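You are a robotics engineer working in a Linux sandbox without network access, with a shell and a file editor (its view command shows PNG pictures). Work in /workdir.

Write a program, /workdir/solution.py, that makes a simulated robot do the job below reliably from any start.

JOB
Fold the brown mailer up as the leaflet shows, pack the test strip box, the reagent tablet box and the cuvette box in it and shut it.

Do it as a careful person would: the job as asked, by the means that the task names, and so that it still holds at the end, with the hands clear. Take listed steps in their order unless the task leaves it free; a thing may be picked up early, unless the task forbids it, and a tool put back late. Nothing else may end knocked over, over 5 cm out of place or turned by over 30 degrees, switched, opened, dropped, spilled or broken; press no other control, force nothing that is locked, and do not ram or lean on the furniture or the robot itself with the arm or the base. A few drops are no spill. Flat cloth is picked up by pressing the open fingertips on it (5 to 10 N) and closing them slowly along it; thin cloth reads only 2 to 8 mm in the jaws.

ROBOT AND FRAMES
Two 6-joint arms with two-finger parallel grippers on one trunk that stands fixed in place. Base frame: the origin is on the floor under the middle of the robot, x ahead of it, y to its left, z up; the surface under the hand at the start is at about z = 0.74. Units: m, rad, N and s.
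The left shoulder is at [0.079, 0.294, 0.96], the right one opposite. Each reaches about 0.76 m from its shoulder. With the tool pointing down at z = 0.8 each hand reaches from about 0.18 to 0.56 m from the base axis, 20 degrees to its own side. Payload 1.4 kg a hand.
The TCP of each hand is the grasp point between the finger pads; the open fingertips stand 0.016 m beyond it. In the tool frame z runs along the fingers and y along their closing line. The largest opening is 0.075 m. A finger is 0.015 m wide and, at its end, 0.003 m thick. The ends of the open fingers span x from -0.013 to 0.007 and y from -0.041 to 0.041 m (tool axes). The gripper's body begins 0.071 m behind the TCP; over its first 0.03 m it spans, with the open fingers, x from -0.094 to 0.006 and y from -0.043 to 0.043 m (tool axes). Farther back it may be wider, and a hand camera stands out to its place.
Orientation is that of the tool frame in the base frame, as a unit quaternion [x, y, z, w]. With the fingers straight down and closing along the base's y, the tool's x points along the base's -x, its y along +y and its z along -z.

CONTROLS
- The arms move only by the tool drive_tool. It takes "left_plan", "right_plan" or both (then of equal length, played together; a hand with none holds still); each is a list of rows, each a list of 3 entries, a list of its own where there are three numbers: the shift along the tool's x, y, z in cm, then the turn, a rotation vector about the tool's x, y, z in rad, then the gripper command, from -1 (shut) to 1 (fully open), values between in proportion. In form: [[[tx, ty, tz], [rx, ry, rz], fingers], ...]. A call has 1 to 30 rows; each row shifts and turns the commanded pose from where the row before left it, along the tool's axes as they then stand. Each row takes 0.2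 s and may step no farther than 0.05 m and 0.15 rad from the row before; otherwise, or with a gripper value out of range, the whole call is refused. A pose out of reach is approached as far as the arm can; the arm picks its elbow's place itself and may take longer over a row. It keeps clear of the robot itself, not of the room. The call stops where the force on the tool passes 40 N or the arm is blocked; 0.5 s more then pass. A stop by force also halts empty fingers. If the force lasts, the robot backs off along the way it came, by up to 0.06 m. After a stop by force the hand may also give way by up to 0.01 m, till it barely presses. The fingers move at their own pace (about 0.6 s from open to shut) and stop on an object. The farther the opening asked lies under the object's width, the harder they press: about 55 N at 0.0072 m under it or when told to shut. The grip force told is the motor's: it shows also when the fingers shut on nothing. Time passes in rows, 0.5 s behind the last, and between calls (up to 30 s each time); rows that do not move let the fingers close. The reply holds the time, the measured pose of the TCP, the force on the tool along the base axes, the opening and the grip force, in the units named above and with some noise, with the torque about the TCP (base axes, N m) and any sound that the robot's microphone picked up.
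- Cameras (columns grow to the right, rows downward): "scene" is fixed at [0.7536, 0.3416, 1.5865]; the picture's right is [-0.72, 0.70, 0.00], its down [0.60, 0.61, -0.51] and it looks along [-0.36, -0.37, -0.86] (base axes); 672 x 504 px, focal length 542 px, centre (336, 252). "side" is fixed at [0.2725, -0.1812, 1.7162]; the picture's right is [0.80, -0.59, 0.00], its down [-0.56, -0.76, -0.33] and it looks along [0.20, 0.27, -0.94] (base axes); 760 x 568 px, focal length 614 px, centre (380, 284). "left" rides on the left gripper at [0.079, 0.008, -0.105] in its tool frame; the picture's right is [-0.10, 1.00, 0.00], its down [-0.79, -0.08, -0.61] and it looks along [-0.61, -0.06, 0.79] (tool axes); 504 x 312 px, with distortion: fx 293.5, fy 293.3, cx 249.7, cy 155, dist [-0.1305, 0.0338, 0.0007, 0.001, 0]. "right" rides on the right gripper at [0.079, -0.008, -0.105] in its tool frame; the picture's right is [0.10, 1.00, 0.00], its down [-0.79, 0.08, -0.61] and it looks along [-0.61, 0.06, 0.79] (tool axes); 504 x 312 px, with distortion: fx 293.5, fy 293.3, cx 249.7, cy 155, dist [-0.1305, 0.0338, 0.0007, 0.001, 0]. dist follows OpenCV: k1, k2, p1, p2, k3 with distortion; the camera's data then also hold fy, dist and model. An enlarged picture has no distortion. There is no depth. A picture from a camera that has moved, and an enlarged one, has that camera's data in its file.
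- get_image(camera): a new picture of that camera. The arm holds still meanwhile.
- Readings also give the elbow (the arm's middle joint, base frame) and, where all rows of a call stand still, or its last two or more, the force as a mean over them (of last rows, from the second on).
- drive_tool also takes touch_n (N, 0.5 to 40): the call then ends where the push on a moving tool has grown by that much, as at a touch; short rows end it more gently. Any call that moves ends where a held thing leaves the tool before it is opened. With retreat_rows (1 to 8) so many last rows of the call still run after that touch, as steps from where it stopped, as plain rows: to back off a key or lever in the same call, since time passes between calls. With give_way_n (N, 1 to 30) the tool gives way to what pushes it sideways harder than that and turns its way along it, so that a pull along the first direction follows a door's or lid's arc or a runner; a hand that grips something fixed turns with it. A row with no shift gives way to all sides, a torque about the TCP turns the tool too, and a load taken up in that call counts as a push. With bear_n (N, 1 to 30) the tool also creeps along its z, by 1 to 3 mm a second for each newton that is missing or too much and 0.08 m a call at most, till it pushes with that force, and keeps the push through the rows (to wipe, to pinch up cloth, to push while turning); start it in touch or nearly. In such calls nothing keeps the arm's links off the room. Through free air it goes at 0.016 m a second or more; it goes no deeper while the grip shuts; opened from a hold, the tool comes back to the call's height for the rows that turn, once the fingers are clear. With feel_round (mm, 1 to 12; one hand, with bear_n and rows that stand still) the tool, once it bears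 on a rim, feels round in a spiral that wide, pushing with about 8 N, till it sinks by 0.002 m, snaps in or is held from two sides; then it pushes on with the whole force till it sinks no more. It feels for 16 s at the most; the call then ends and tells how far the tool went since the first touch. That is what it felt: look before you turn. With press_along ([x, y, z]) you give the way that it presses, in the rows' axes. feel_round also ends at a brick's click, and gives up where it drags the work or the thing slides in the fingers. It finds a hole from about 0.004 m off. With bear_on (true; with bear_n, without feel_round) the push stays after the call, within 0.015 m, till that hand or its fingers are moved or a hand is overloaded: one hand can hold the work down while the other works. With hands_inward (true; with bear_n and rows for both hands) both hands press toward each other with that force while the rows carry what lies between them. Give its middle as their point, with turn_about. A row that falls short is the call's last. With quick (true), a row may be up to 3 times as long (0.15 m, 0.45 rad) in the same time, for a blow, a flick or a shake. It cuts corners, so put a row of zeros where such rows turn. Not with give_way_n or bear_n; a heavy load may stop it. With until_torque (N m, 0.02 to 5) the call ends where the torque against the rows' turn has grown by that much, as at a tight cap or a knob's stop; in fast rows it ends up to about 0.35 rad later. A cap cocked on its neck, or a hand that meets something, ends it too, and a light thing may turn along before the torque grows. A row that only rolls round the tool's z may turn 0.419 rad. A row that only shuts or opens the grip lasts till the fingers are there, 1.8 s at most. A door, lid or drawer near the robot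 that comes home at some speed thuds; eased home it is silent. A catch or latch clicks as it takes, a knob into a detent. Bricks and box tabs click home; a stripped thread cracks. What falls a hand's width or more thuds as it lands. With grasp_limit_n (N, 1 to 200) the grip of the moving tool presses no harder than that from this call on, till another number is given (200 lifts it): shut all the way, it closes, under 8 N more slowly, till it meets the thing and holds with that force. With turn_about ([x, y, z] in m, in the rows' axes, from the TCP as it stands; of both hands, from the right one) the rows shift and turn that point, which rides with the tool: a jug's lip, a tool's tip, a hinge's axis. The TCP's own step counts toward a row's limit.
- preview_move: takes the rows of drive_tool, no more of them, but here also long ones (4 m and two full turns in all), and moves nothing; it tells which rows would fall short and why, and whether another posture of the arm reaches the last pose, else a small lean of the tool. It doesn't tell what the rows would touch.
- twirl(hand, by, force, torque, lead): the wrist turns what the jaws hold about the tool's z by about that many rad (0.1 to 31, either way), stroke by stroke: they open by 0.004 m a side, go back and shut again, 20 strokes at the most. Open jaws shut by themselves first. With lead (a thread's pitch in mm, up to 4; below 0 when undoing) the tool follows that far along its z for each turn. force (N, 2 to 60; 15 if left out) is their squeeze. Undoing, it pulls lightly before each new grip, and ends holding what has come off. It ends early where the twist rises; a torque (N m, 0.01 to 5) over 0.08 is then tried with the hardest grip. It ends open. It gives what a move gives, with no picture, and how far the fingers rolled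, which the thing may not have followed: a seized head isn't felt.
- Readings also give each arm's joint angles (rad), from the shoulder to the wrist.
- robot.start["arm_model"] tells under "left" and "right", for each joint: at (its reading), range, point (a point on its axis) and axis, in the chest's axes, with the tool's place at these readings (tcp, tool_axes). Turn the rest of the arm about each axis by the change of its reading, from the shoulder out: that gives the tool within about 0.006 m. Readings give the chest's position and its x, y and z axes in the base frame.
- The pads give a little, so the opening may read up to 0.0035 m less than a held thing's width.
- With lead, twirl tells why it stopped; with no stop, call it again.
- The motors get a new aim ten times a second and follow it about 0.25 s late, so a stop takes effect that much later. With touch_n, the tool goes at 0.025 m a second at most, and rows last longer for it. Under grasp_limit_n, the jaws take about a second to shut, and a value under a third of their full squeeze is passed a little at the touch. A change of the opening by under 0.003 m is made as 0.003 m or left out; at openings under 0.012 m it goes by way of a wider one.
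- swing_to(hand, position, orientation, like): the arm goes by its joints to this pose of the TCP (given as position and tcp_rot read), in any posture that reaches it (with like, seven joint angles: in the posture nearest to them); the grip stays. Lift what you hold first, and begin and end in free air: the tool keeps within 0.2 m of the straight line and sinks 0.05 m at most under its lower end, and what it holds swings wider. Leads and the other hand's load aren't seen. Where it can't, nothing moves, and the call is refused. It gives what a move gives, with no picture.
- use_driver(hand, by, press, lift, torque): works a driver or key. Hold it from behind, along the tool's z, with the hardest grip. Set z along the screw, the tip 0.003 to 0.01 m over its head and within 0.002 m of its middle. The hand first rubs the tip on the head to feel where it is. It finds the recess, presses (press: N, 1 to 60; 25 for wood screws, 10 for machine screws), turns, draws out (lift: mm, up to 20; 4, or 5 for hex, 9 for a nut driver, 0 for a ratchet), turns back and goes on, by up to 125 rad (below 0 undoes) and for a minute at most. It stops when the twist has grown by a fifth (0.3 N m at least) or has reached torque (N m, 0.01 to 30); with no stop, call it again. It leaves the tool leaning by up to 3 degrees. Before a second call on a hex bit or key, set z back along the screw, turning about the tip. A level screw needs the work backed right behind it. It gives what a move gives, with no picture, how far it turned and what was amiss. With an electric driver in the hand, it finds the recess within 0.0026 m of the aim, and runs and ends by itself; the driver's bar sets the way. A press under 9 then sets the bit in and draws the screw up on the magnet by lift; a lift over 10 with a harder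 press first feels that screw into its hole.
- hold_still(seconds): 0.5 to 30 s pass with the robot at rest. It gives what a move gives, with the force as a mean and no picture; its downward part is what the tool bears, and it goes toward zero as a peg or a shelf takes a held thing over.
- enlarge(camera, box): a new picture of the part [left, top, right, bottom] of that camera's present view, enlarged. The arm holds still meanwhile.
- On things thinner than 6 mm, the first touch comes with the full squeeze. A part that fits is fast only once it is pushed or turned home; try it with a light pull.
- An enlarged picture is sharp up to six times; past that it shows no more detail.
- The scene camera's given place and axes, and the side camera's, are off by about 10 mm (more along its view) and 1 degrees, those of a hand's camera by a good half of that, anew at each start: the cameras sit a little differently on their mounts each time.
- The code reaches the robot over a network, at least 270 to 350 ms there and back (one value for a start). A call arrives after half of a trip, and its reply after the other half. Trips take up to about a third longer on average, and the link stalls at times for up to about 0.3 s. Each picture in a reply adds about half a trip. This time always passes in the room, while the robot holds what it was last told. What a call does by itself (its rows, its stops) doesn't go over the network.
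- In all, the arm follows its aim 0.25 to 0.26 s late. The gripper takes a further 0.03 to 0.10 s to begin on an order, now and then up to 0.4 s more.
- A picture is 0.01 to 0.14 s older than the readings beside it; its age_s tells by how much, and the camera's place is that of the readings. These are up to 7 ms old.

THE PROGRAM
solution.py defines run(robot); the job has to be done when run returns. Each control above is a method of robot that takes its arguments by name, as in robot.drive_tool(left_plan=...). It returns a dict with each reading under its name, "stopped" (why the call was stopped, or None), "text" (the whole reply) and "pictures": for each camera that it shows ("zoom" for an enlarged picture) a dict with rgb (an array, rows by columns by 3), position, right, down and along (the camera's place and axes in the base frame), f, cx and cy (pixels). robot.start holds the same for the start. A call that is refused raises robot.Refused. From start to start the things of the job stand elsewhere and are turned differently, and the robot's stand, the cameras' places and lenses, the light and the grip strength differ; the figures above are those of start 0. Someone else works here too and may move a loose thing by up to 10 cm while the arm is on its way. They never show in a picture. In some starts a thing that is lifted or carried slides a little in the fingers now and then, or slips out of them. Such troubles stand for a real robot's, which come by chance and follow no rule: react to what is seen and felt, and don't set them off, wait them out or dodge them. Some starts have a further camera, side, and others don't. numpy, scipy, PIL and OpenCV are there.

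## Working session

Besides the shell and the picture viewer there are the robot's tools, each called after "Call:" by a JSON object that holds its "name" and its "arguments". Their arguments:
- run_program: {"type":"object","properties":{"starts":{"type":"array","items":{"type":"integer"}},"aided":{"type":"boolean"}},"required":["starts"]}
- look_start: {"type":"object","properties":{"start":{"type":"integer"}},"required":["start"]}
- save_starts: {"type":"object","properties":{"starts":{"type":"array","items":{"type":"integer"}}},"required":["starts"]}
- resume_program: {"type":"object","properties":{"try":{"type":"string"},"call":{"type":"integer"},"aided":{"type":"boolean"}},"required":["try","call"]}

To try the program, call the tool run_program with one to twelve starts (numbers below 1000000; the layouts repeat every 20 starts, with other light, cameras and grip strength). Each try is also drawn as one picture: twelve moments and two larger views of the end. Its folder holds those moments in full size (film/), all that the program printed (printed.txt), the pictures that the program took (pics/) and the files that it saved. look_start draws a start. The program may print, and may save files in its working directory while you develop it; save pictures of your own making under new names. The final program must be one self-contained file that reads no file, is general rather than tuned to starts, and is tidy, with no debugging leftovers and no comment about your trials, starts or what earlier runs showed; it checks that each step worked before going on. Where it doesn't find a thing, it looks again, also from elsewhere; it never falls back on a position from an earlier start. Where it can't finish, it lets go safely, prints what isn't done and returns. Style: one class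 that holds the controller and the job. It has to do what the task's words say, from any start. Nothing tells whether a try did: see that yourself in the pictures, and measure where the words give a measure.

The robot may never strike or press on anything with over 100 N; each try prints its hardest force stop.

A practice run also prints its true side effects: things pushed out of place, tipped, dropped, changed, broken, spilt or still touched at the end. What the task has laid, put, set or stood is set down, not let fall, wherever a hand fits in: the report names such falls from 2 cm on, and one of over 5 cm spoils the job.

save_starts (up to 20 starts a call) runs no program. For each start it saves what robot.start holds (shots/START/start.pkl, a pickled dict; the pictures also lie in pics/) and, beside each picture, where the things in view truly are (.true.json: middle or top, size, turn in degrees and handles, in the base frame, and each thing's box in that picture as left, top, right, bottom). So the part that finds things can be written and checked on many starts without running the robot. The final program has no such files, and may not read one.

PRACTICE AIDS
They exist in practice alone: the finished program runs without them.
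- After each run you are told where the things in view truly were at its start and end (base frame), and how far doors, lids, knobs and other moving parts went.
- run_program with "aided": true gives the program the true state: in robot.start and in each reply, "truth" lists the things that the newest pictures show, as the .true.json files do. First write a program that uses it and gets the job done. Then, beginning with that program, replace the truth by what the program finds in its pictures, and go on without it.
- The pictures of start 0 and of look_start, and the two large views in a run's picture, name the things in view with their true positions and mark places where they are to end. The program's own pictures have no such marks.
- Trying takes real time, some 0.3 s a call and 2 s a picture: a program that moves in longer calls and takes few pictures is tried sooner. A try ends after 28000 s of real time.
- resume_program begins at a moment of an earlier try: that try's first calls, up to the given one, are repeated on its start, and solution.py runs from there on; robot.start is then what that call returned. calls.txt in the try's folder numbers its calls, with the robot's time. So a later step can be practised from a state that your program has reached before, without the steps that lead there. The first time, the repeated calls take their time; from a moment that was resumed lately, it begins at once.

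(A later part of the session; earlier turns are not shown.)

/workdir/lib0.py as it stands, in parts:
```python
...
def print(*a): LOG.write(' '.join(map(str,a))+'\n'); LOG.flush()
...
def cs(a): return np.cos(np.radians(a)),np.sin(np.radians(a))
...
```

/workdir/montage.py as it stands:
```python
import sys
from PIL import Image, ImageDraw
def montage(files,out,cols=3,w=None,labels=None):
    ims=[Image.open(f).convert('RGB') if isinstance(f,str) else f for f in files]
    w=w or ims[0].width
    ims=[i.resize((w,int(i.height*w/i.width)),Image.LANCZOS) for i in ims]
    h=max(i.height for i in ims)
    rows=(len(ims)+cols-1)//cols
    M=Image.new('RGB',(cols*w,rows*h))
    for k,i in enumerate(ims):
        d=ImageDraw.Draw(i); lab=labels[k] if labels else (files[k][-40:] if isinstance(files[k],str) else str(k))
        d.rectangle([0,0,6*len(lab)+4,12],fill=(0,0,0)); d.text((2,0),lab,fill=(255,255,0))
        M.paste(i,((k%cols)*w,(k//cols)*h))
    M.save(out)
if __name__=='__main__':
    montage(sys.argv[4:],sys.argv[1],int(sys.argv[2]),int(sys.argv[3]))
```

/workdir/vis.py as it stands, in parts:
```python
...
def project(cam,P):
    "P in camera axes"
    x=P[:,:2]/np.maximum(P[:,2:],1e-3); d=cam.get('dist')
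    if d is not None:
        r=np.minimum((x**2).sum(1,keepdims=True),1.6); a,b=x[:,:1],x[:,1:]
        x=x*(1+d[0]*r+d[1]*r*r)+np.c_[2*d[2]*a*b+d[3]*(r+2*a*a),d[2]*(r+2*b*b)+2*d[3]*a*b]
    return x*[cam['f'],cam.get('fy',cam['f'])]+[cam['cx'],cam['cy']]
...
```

View /workdir/v/s.png

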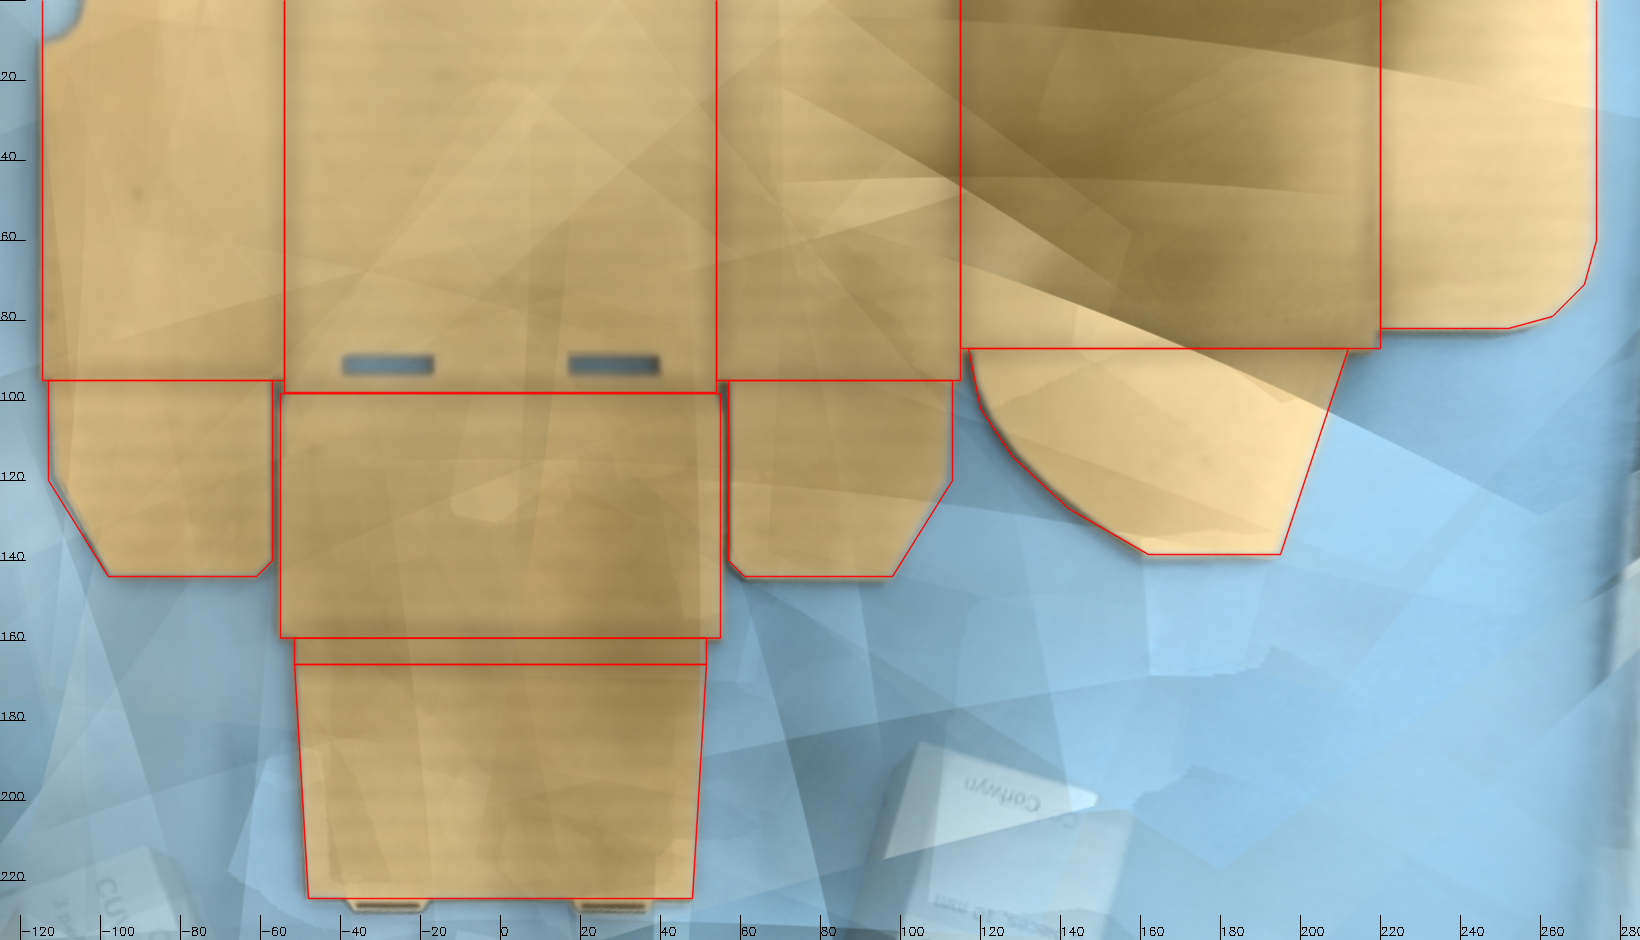

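```bash
cd /workdir && grep -h -o "commanded pose now.*" runs/*/log.txt runs/*/printed.txt runs/*/calls.txt | cut -c1-330 | awk '{ print length, $0 }' | sort -n -r | head -3; sed -n 5,7p runs/017_start16/calls.txt | cut -c1-400
cat > p1_geom.py <<'EOF'
"""Folds a roll-end mailer from its flat blank, packs three small boxes in it and shuts it.

Lengths are in mm and angles in degrees. The mailer's own frame has its origin on the table under
the middle of the floor panel, u toward the lid, v to the left and z up.
"""
import cv2
import numpy as np
from scipy.optimize import least_squares
from scipy.spatial.transform import Rotation

HANDS = ('left', 'right')
SIDE = {'left': 1, 'right': -1}
TABLE = 740.0
CARD = 3.0
TIP = 16.0
OPEN = 75.0
JOINTS = [0, 1, 3, 4, 5, 6]
U, V, Z = np.eye(3)


def blank_panels():
    """Name -> (parent, point on the crease, crease axis, outline) for every panel of the blank."""
    def both(half):
        return half + [(u, -v) for u, v in half[::-1]]

    panels = {
        'floor': (None, None, None, both([(-54, 98), (54, 98)])),
        'front': ('floor', (-54, 0), V, both([(-54, 95), (-114.5, 95)])),
        'back': ('floor', (54, 0), -V, both([(54, 95), (115, 95)])),
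        'lid': ('back', (115, 0), -V, both([(115, 87), (220, 87)])),
        'flap': ('lid', (220, 0), -V, both([(220, 82), (253, 82), (263, 79), (271, 71), (273.7, 61)]))}
    ear = [(57, 95), (57.3, 140.5), (61, 144), (97.5, 144), (112.5, 120), (112.5, 95)]
    for hand, k in SIDE.items():
        for name, parent, crease, outline in (
                ('front ear', 'front', 95, [(-u, v) for u, v in ear]),
                ('back ear', 'back', 95, ear),
                ('outer', 'floor', 98.3, [(-55, 98.3), (-55, 159.4), (55, 159.4), (55, 98.3)]),
                ('top', hand + ' outer', 159.4, [(-51.5, 159.4), (-51.5, 166), (51.5, 166), (51.5, 159.4)]),
                ('inner', hand + ' top', 166, [(-51.5, 166), (-47.7, 224.5), (47.7, 224.5), (51.5, 166)]),
                ('front tab', hand + ' inner', 224.5, [(-38.5, 224.5), (-36.5, 228), (-20.5, 228), (-18, 224.5)]),
                ('back tab', hand + ' inner', 224.5, [(38.5, 224.5), (36.5, 228), (20.5, 228), (18, 224.5)]),
                ('wing', 'lid', 87, [(117.5, 87), (121, 102), (129, 114), (143, 127), (162, 138.5),
                                     (195, 138.5), (212, 87)])):
            panels[f'{hand} {name}'] = (parent, (0, k * crease), k * U, [(u, k * v) for u, v in outline])
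    return panels


PANELS = blank_panels()


def turn(vector):
    """The rotation matrix of a rotation vector in rad."""
    return cv2.Rodrigues(np.asarray(vector, float))[0]


def turn_vector(matrix):
    return Rotation.from_matrix(matrix).as_rotvec()


def about(axis, degrees):
    return turn(np.asarray(axis, float) * np.radians(degrees))


def cos_sin(degrees):
    return np.cos(np.radians(degrees)), np.sin(np.radians(degrees))


def attitude(heading, lean_u=0, lean_v=0):
    """A tool orientation: the fingers flare toward heading, and the wrist leans toward u and v."""
    return about(V, lean_u) @ about(U, -lean_v) @ about(Z, heading) @ np.diag([-1.0, 1.0, -1.0])


def frame_of(place):
    """Rotation and origin of a thing that lies on the table at (x, y, yaw)."""
    return about(Z, place[2]), np.array([place[0], place[1], TABLE])


def panel_frames(folds):
    """Rotation and shift of each panel in the mailer's frame, given the angles of the creases."""
    frames = {}
    for name, (parent, point, axis, _) in PANELS.items():
        rot, shift = frames.get(parent, (np.eye(3), np.zeros(3)))
        if parent and folds.get(name):
            bend, pivot = about(axis, folds[name]), np.array([*point, CARD / 2])
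            rot, shift = rot @ bend, shift + rot @ (pivot - bend @ pivot)
        frames[name] = rot, shift
    return frames


def chain(arm, joints):
    """TCP, tool axes, joint points and joint axes of the nominal arm at these joint angles."""
    rot, shift, points, axes = np.eye(3), np.zeros(3), [], []
    for point, axis, angle in zip(arm['points'], arm['axes'], joints - arm['at']):
        points.append(rot @ point + shift)
        axes.append(rot @ axis)
        step = turn(axis * angle)
        rot, shift = rot @ step, shift + rot @ (point - step @ point)
    return rot @ arm['tcp'] + shift, rot @ arm['tool'], np.array(points), np.array(axes)


def true_chain(arm, joints, errors):
    """Like chain, with the arm's errors: six joint offsets, then the turn and shift of its mount."""
    tcp, tool, points, axes = chain(arm, joints)
    hand = tcp + tool @ [-35, 0, -85]
    sag = np.zeros(6)
    for j in (3, 4):
        sag[j] = SAG[j-3] * np.cross(hand - points[j], -Z) @ axes[j]
    tcp, tool, points, axes = chain(arm, joints + errors[:6] + sag)
    rot, foot = turn(errors[6:9]), arm['points'][0]
    shift = foot - rot @ foot + errors[9:12]
    return rot @ tcp + shift, rot @ tool, points @ rot.T + shift, axes @ rot.T


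def solve_joints(forward, tcp, tool, joints):
    """The joint angles near the given ones at which forward() gives this pose, and the miss in mm."""
    for _ in range(40):
        at, rot, points, axes = forward(joints)
        miss = np.r_[tcp - at, 200 * turn_vector(tool @ rot.T)]
        if np.linalg.norm(miss) < 0.02:
            break
        slope = np.r_[np.cross(axes, at - points).T, 200 * axes.T]
        step = np.linalg.solve(slope.T @ slope + 10 * np.eye(6), slope.T @ miss)
        joints = joints + step * min(1, 0.4 / np.abs(step).max())
    return joints, np.linalg.norm(miss)


def nominal_arm(model, chest):
    axes = np.array(model['axis'])[JOINTS]
    return {'at': np.array(model['at'])[JOINTS], 'range': np.array(model['range'])[JOINTS],
            'axes': axes / np.linalg.norm(axes, axis=1, keepdims=True),
            'points': (np.array(model['point'])[JOINTS] + chest) * 1000,
            'tcp': (np.array(model['tcp']) + chest) * 1000,
            'tool': Rotation.from_matrix(np.array(model['tool_axes']).T).as_matrix()}


SAG = [6e-5, 0]
EOF
cat > cal4.py <<'EOF'
import pickle,numpy as np,p1_geom as g,vis,geo
from p1_geom import *
np.set_printoptions(precision=2,suppress=True,linewidth=200)
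DATA=[]
for st in (16,3,11):
    o,M,AM,shots=pickle.load(open(f'v/cal{st}.pkl','rb'))
    for h in HANDS:
        arm=nominal_arm(AM[h],[0,0,.96]); D=[]
        for s in shots:
            f=s['fit']
            if s['h']!=h or not f: continue
            p=np.array(s['r'][h+'_position'])*1000; R=Rotation.from_quat(s['r'][h+'_tcp_rot']).as_matrix()
            q,_=solve_joints(lambda j:chain(arm,j),p,R,np.array(s['r'][h+'_joint angles'])[JOINTS])
            cam=s['pic']; Rc=np.array([cam['right'],cam['down'],cam['along']])
            C=f['cov']*2+np.diag([np.radians(.1)**2]*3+[.4**2]*3)
            D.append(dict(q=q,W=np.linalg.cholesky(np.linalg.inv(C)).T,R=f['R']@M.T,t=f['t']-f['R']@M.T@o*1000,mR=Rc@R,mp=R.T@(cam['position']*1000-p)))
        DATA.append((st,h,arm,D)); print(np.mean([d['mp'] for d in D],0),np.std([d['mp'] for d in D],0),np.round(np.mean([d['mR'] for d in D],0),4).tolist())
def res(x,arm,D,mR,mp):
    out=[]
    for d in D:
        p,R,_,_=true_chain(arm,d['q'],x); Rc=mR@turn(x[12:15]).T@R.T; c=p+R@(mp+x[15:18])
        piv=c+145*Rc[2]
        out.append(d['W']@np.r_[turn_vector(d['R']@Rc.T),d['R']@piv+d['t']-[0,0,145]])
    return np.concatenate(out)
PR=np.r_[[.02,.02,.02,.06,.06,.05],[.012,.02,.01],[18,12,6],[.008]*3,[4]*3]
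def fit(arm,D,mR,mp):
    return least_squares(lambda z:np.r_[res(z*PR,arm,D,mR,mp),z],np.zeros(18),loss='soft_l1',f_scale=2)
if __name__=='__main__':
  for sag in ([0,0],[6e-5,0],[6e-5,3e-5],[1e-4,0],[1e-4,6e-5]):
    g.SAG[:]=sag; cs=[]
    for st,h,arm,D in DATA:
        mR=Rotation.from_matrix(np.mean([d['mR'] for d in D],0)).as_matrix(); mp=np.mean([d['mp'] for d in D],0)
        r=fit(arm,D,mR,mp); x=r.x*PR; cs.append(r.cost)
        if sag==[6e-5,0]: print(st,h,np.degrees(x[:6]),np.degrees(x[6:9]),x[9:12],np.degrees(x[12:15]),x[15:],np.sqrt(np.diag(np.linalg.inv(r.jac.T@r.jac)))[15:]*4)
    print(sag,np.array(cs),sum(cs))
EOF
python3 cal4.py
```

```text
233 commanded pose now lies on the row's line, as far along as the tool got stopped in row 4 (right hand): the force on the tool changed by as much as was asked; the commanded pose now lies on the row's line, as far along as the tool got
232 commanded pose now lies on the row's line, as far along as the tool got stopped in row 5 (left hand): the force on the tool changed by as much as was asked; the commanded pose now lies on the row's line, as far along as the tool got
21 commanded pose now li
5 8.2 s drive_tool
6 9.3 s drive_tool
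7 11.2 s drive_tool
[  78.92    7.7  -105.11] [0.24 0.33 0.21] [[-0.097, 0.9953, 0.0], [-0.7872, -0.0767, -0.6119], [-0.609, -0.0593, 0.7909]]
[  78.98   -8.04 -104.58] [0.39 0.37 0.18] [[0.0977, 0.9952, 0.0003], [-0.7868, 0.0775, -0.6123], [-0.6094, 0.0596, 0.7906]]
[  78.9     7.72 -105.09] [0.17 0.32 0.18] [[-0.097, 0.9953, -0.0008], [-0.7872, -0.0772, -0.6118], [-0.609, -0.0587, 0.791]]
[  78.83   -7.95 -104.59] [0.32 0.25 0.2 ] [[0.0978, 0.9952, -0.0], [-0.7867, 0.0773, -0.6124], [-0.6095, 0.0599, 0.7905]]
[  79.32    7.62 -105.12] [0.29 0.14 0.2 ] [[-0.0967, 0.9953, 0.0004], [-0.7875, -0.0762, -0.6116], [-0.6087, -0.0595, 0.7912]]
[  79.64   -7.75 -104.66] [0.21 0.4  0.24] [[0.0983, 0.9952, -0.0002], [-0.7874, 0.0776, -0.6115], [-0.6086, 0.0603, 0.7912]]
[0, 0] [32.74 39.82 58.83 35.56 34.97 32.04] 233.96719032708435
16 left [ 0.11  0.82  0.12 -0.19  0.02 -2.03] [ 0.04 -0.93 -0.03] [ 1.29 -1.06 -1.97] [ 0.27 -0.32  0.08] [ 0.49 -1.08 -7.31] [0.39 1.03 0.88]
16 right [-0.26  1.24  0.25  4.33 -0.29 -1.55] [-0.09 -0.97 -0.06] [19.4  1.6 -2.8] [-0.4  -0.74  0.06] [-0.14 -3.65 -0.71] [0.4  1.02 0.85]
3 left [-0.12  1.14 -0.04  6.46 -1.56  1.99] [ 0.52 -0.58  0.03] [28.33  4.12 -5.57] [ 0.26 -0.73 -0.04] [-6.33 -0.65  2.57] [0.4  0.98 0.8 ]
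3 right [ 0.49  1.1  -0.18  0.12  1.99 -2.43] [ 0.07 -1.02  0.12] [ 0.57  4.08 -3.15] [ 0.28 -0.26  0.  ] [-2.58 -1.99  3.5 ] [0.38 0.98 0.77]
11 left [ 1.18  0.68 -0.1  -0.06  4.03 -2.84] [-0.04 -0.95 -0.27] [ 2.04 -4.38 -4.65] [0.39 0.01 0.05] [ 0.39  0.49 -5.95] [0.43 1.   0.79]
11 right [-0.49  0.37  0.16 -0.7  -1.05  0.95] [-0.21 -0.71 -0.12] [-2.64  0.35 -2.28] [ 0.01 -0.27 -0.05] [0.07 2.71 1.6 ] [0.46 1.03 0.8 ]
[6e-05, 0] [30.54 34.26 52.48 33.11 33.96 28.72] 213.07451481784466
[6e-05, 3e-05] [29.17 33.26 51.95 32.16 32.73 27.99] 207.25768631147523
[0.0001, 0] [32.16 33.46 50.97 35.31 36.84 29.89] 218.63087756700574
[0.0001, 6e-05] [28.93 31.04 49.43 32.92 33.93 27.77] 204.0250291280883
```

```bash
cd /workdir && sed -i 's/^SAG = .*/SAG = [7e-5, 6e-5]/' p1_geom.py && cat > cal5.py <<'EOF'
from cal4 import *
from PIL import Image
from montage import montage
ims=[];OB=[]
for st,h,arm,D in DATA:
    mR=Rotation.from_matrix(np.mean([d['mR'] for d in D],0)).as_matrix(); mp=np.mean([d['mp'] for d in D],0)
    x=fit(arm,D,mR,mp).x*PR; Rc=mR@turn(x[12:15]).T; c=mp+x[15:]
    S=[s for s in pickle.load(open(f'runs/018_start{st}/cal.pkl','rb'))['shots'] if s['h']==h and s['r'][h+'_finger_gap']>.07]; cam=S[0]['pic']
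    Y=np.array([s['pic']['rgb'].max(2) for s in S],np.float32); top=np.percentile(Y,70,axis=0)
    for k in (1,-1):
        P=np.array([[6,k*37.5,16],[6,k*40.5,16],[-6,k*37.5,16],[-6,k*40.5,16],[6,k*37.5,6],[6,k*41.5,6]]); q=vis.project(cam,(P-c)@Rc.T); a,b=np.round(q[0]).astype(int)
        im=cv2.resize(top[b-14:b+22,a-18:a+18],None,fx=8,fy=8,interpolation=cv2.INTER_CUBIC); im=np.clip(np.dstack([im]*3),0,255).astype(np.uint8)
        for p in q: cv2.circle(im,tuple(np.round((p-[a-18,b-14]+.5)*8).astype(int)),3,(255,0,0),-1)
        ims.append(Image.fromarray(im))
montage(ims,'v/s.png',6,288)
EOF
python3 cal5.py >/dev/null
```

```text
(no output)
```

View /workdir/v/s.png

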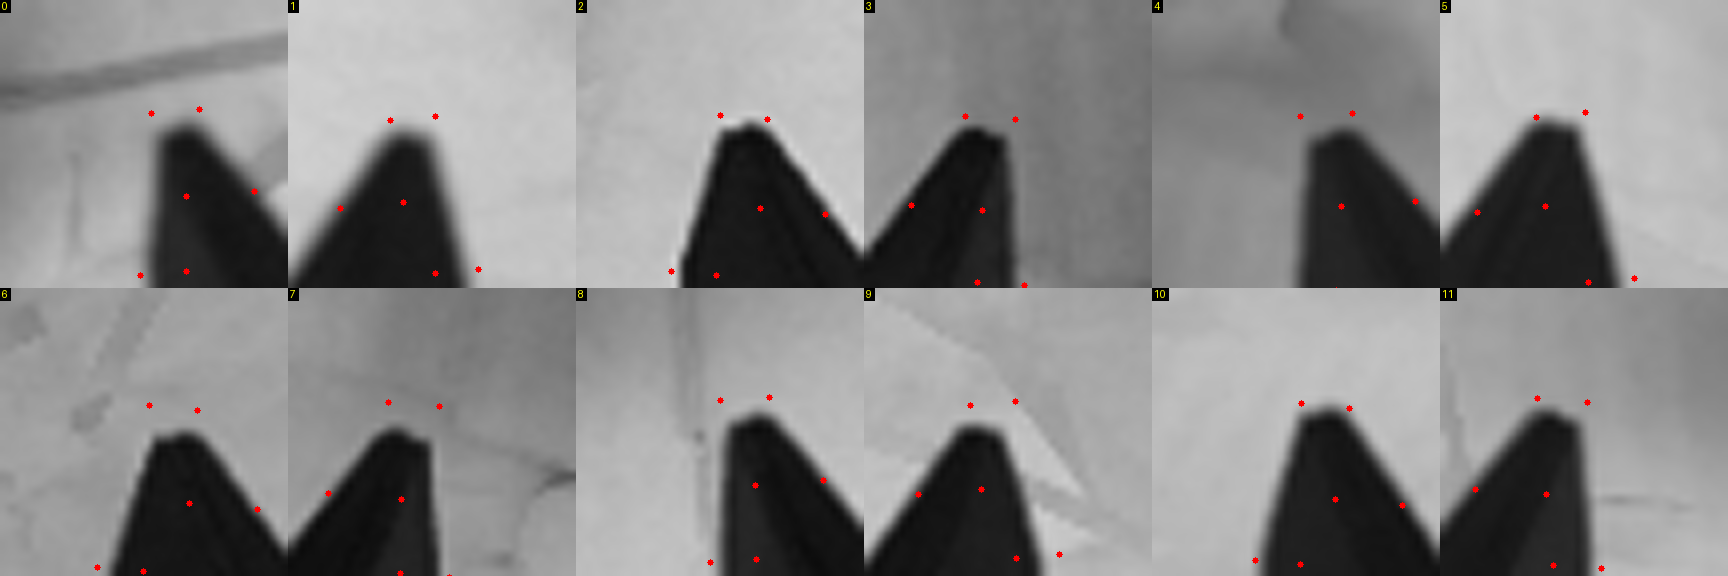

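```bash
cd /workdir && cat > cal6.py <<'EOF'
from cal4 import *
import cv2,itertools
def apex(top,guess):
    a,b=np.round(guess).astype(int); w=cv2.resize(top[b-30:b+30,a-28:a+28],None,fx=4,fy=4,interpolation=cv2.INTER_CUBIC)
    dark=(w<(np.percentile(w,5)+np.percentile(w[:100],50))/2).astype(np.uint8)
    n,l,stats,_=cv2.connectedComponentsWithStats(dark); blob=l==1+stats[1:,4].argmax()
    row=np.argmax(blob.sum(1)>=8); col=np.flatnonzero(blob[row+12]).mean()
    return np.array([(col+.5)/4-.5+a-28,row/4-.5+b-30])
OB=[]
for st,h,arm,D in DATA:
    mR=Rotation.from_matrix(np.mean([d['mR'] for d in D],0)).as_matrix(); mp=np.mean([d['mp'] for d in D],0)
    x=fit(arm,D,mR,mp).x*PR
    S=[s for s in pickle.load(open(f'runs/018_start{st}/cal.pkl','rb'))['shots'] if s['h']==h and s['r'][h+'_finger_gap']>.07]; cam=S[0]['pic']
    top=np.percentile(np.array([s['pic']['rgb'].max(2) for s in S],np.float32),70,axis=0).astype(np.float32)
    g0=vis.project(cam,(np.array([[6,39,16],[6,-39,16]])-mp)@mR.T); OB.append((mR,mp,x,cam,np.array([apex(top,q) for q in g0])))
def pred(P,mR,mp,x,cam): return vis.project(cam,(np.array([P,P*[1,-1,1]])-mp-x[15:])@(mR@turn(x[12:15]).T).T)
r=least_squares(lambda P:np.r_[np.concatenate([(pred(P,*o[:4])-o[4]).ravel() for o in OB]),(P[2]-15.5)*3],[6,39,16.]); P=r.x; print(P,r.fun[:-1].reshape(-1,4))
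def fit2(arm,D,o):
    return least_squares(lambda z:np.r_[res(z*PR,arm,D,o[0],o[1]),(pred(P,o[0],o[1],z*PR,o[3])-o[4]).ravel()/.5,z],np.zeros(18),loss='soft_l1',f_scale=2)
full=[fit2(d[2],d[3],o) for d,o in zip(DATA,OB)]; print([round(f.cost) for f in full])
for sub in ([0,4,5,7,9,13,3],[0,4,7,9,13],[0,3,5,8,9,12,14],[0,5,9,13],[0,4,8]):
    E=[]
    for (st,h,arm,D),o,f in zip(DATA,OB,full):
        x=fit2(arm,[D[i] for i in sub],o).x*PR; e=np.array([true_chain(arm,d['q'],x)[0]-true_chain(arm,d['q'],f.x*PR)[0] for d in D]); E.append(e)
    E=np.concatenate(E); print(sub,'rms',np.sqrt((E**2).mean(0)),'max',np.abs(E).max(0))
print(np.array([np.r_[np.degrees((f.x*PR)[:9]),(f.x*PR)[9:12],np.degrees((f.x*PR)[12:15]),(f.x*PR)[15:]] for f in full]).round(1))
EOF
python3 cal6.py | tail -22
```

```text
[  78.9     7.72 -105.09] [0.17 0.32 0.18] [[-0.097, 0.9953, -0.0008], [-0.7872, -0.0772, -0.6118], [-0.609, -0.0587, 0.791]]
[  78.83   -7.95 -104.59] [0.32 0.25 0.2 ] [[0.0978, 0.9952, -0.0], [-0.7867, 0.0773, -0.6124], [-0.6095, 0.0599, 0.7905]]
[  79.32    7.62 -105.12] [0.29 0.14 0.2 ] [[-0.0967, 0.9953, 0.0004], [-0.7875, -0.0762, -0.6116], [-0.6087, -0.0595, 0.7912]]
[  79.64   -7.75 -104.66] [0.21 0.4  0.24] [[0.0983, 0.9952, -0.0002], [-0.7874, 0.0776, -0.6115], [-0.6086, 0.0603, 0.7912]]
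[ 5.14 39.81 15.54] [[-0.05 -0.28 -0.21  0.07]
 [ 0.67  1.03  0.13  0.6 ]
 [-0.35 -0.16  0.14  1.3 ]
 [ 0.24 -1.08  0.31 -1.57]
 [-0.35 -0.6   0.91 -1.05]
 [ 0.86  1.58 -0.03  0.45]]
[28, 32, 52, 32, 33, 28]
[0, 4, 5, 7, 9, 13, 3] rms [0.37 0.36 0.4 ] max [0.92 0.78 0.78]
[0, 4, 7, 9, 13] rms [0.32 0.36 0.39] max [1.03 1.06 1.09]
[0, 3, 5, 8, 9, 12, 14] rms [0.25 0.23 0.39] max [0.7  0.59 0.82]
[0, 5, 9, 13] rms [0.44 0.52 0.59] max [1.33 1.35 1.65]
[0, 4, 8] rms [0.44 0.5  0.55] max [1.23 1.49 1.51]
[[ 0.1  1.   0.1 -0.2 -0.  -2.1 -0.  -1.  -0.   1.4 -0.9 -1.   0.3 -0.3 -0.   0.6 -1.3 -6.6]
 [-0.3  1.4  0.2  4.3 -0.3 -1.7  0.  -1.1 -0.1 19.5  1.5 -2.8 -0.4 -0.7  0.2 -0.2 -3.2 -0.7]
 [-0.1  1.3 -0.   6.4 -1.6  1.6  0.5 -0.7  0.  28.3  4.1 -4.8  0.3 -0.7 -0.4 -6.5 -1.1  3.1]
 [ 0.5  1.2 -0.2  0.   1.9 -2.6  0.1 -1.   0.1  0.7  3.8 -1.2  0.3 -0.3  0.1 -2.2 -1.7  4.8]
 [ 1.2  0.8 -0.1 -0.1  4.  -2.7 -0.1 -1.  -0.3  2.  -4.2 -3.1  0.4 -0.   0.2  0.5  0.8 -4.6]
 [-0.5  0.6  0.1 -0.7 -1.1  0.6 -0.1 -0.9 -0.1 -2.7  0.5 -2.5  0.  -0.2  0.3 -0.1  3.4  1.5]]
```

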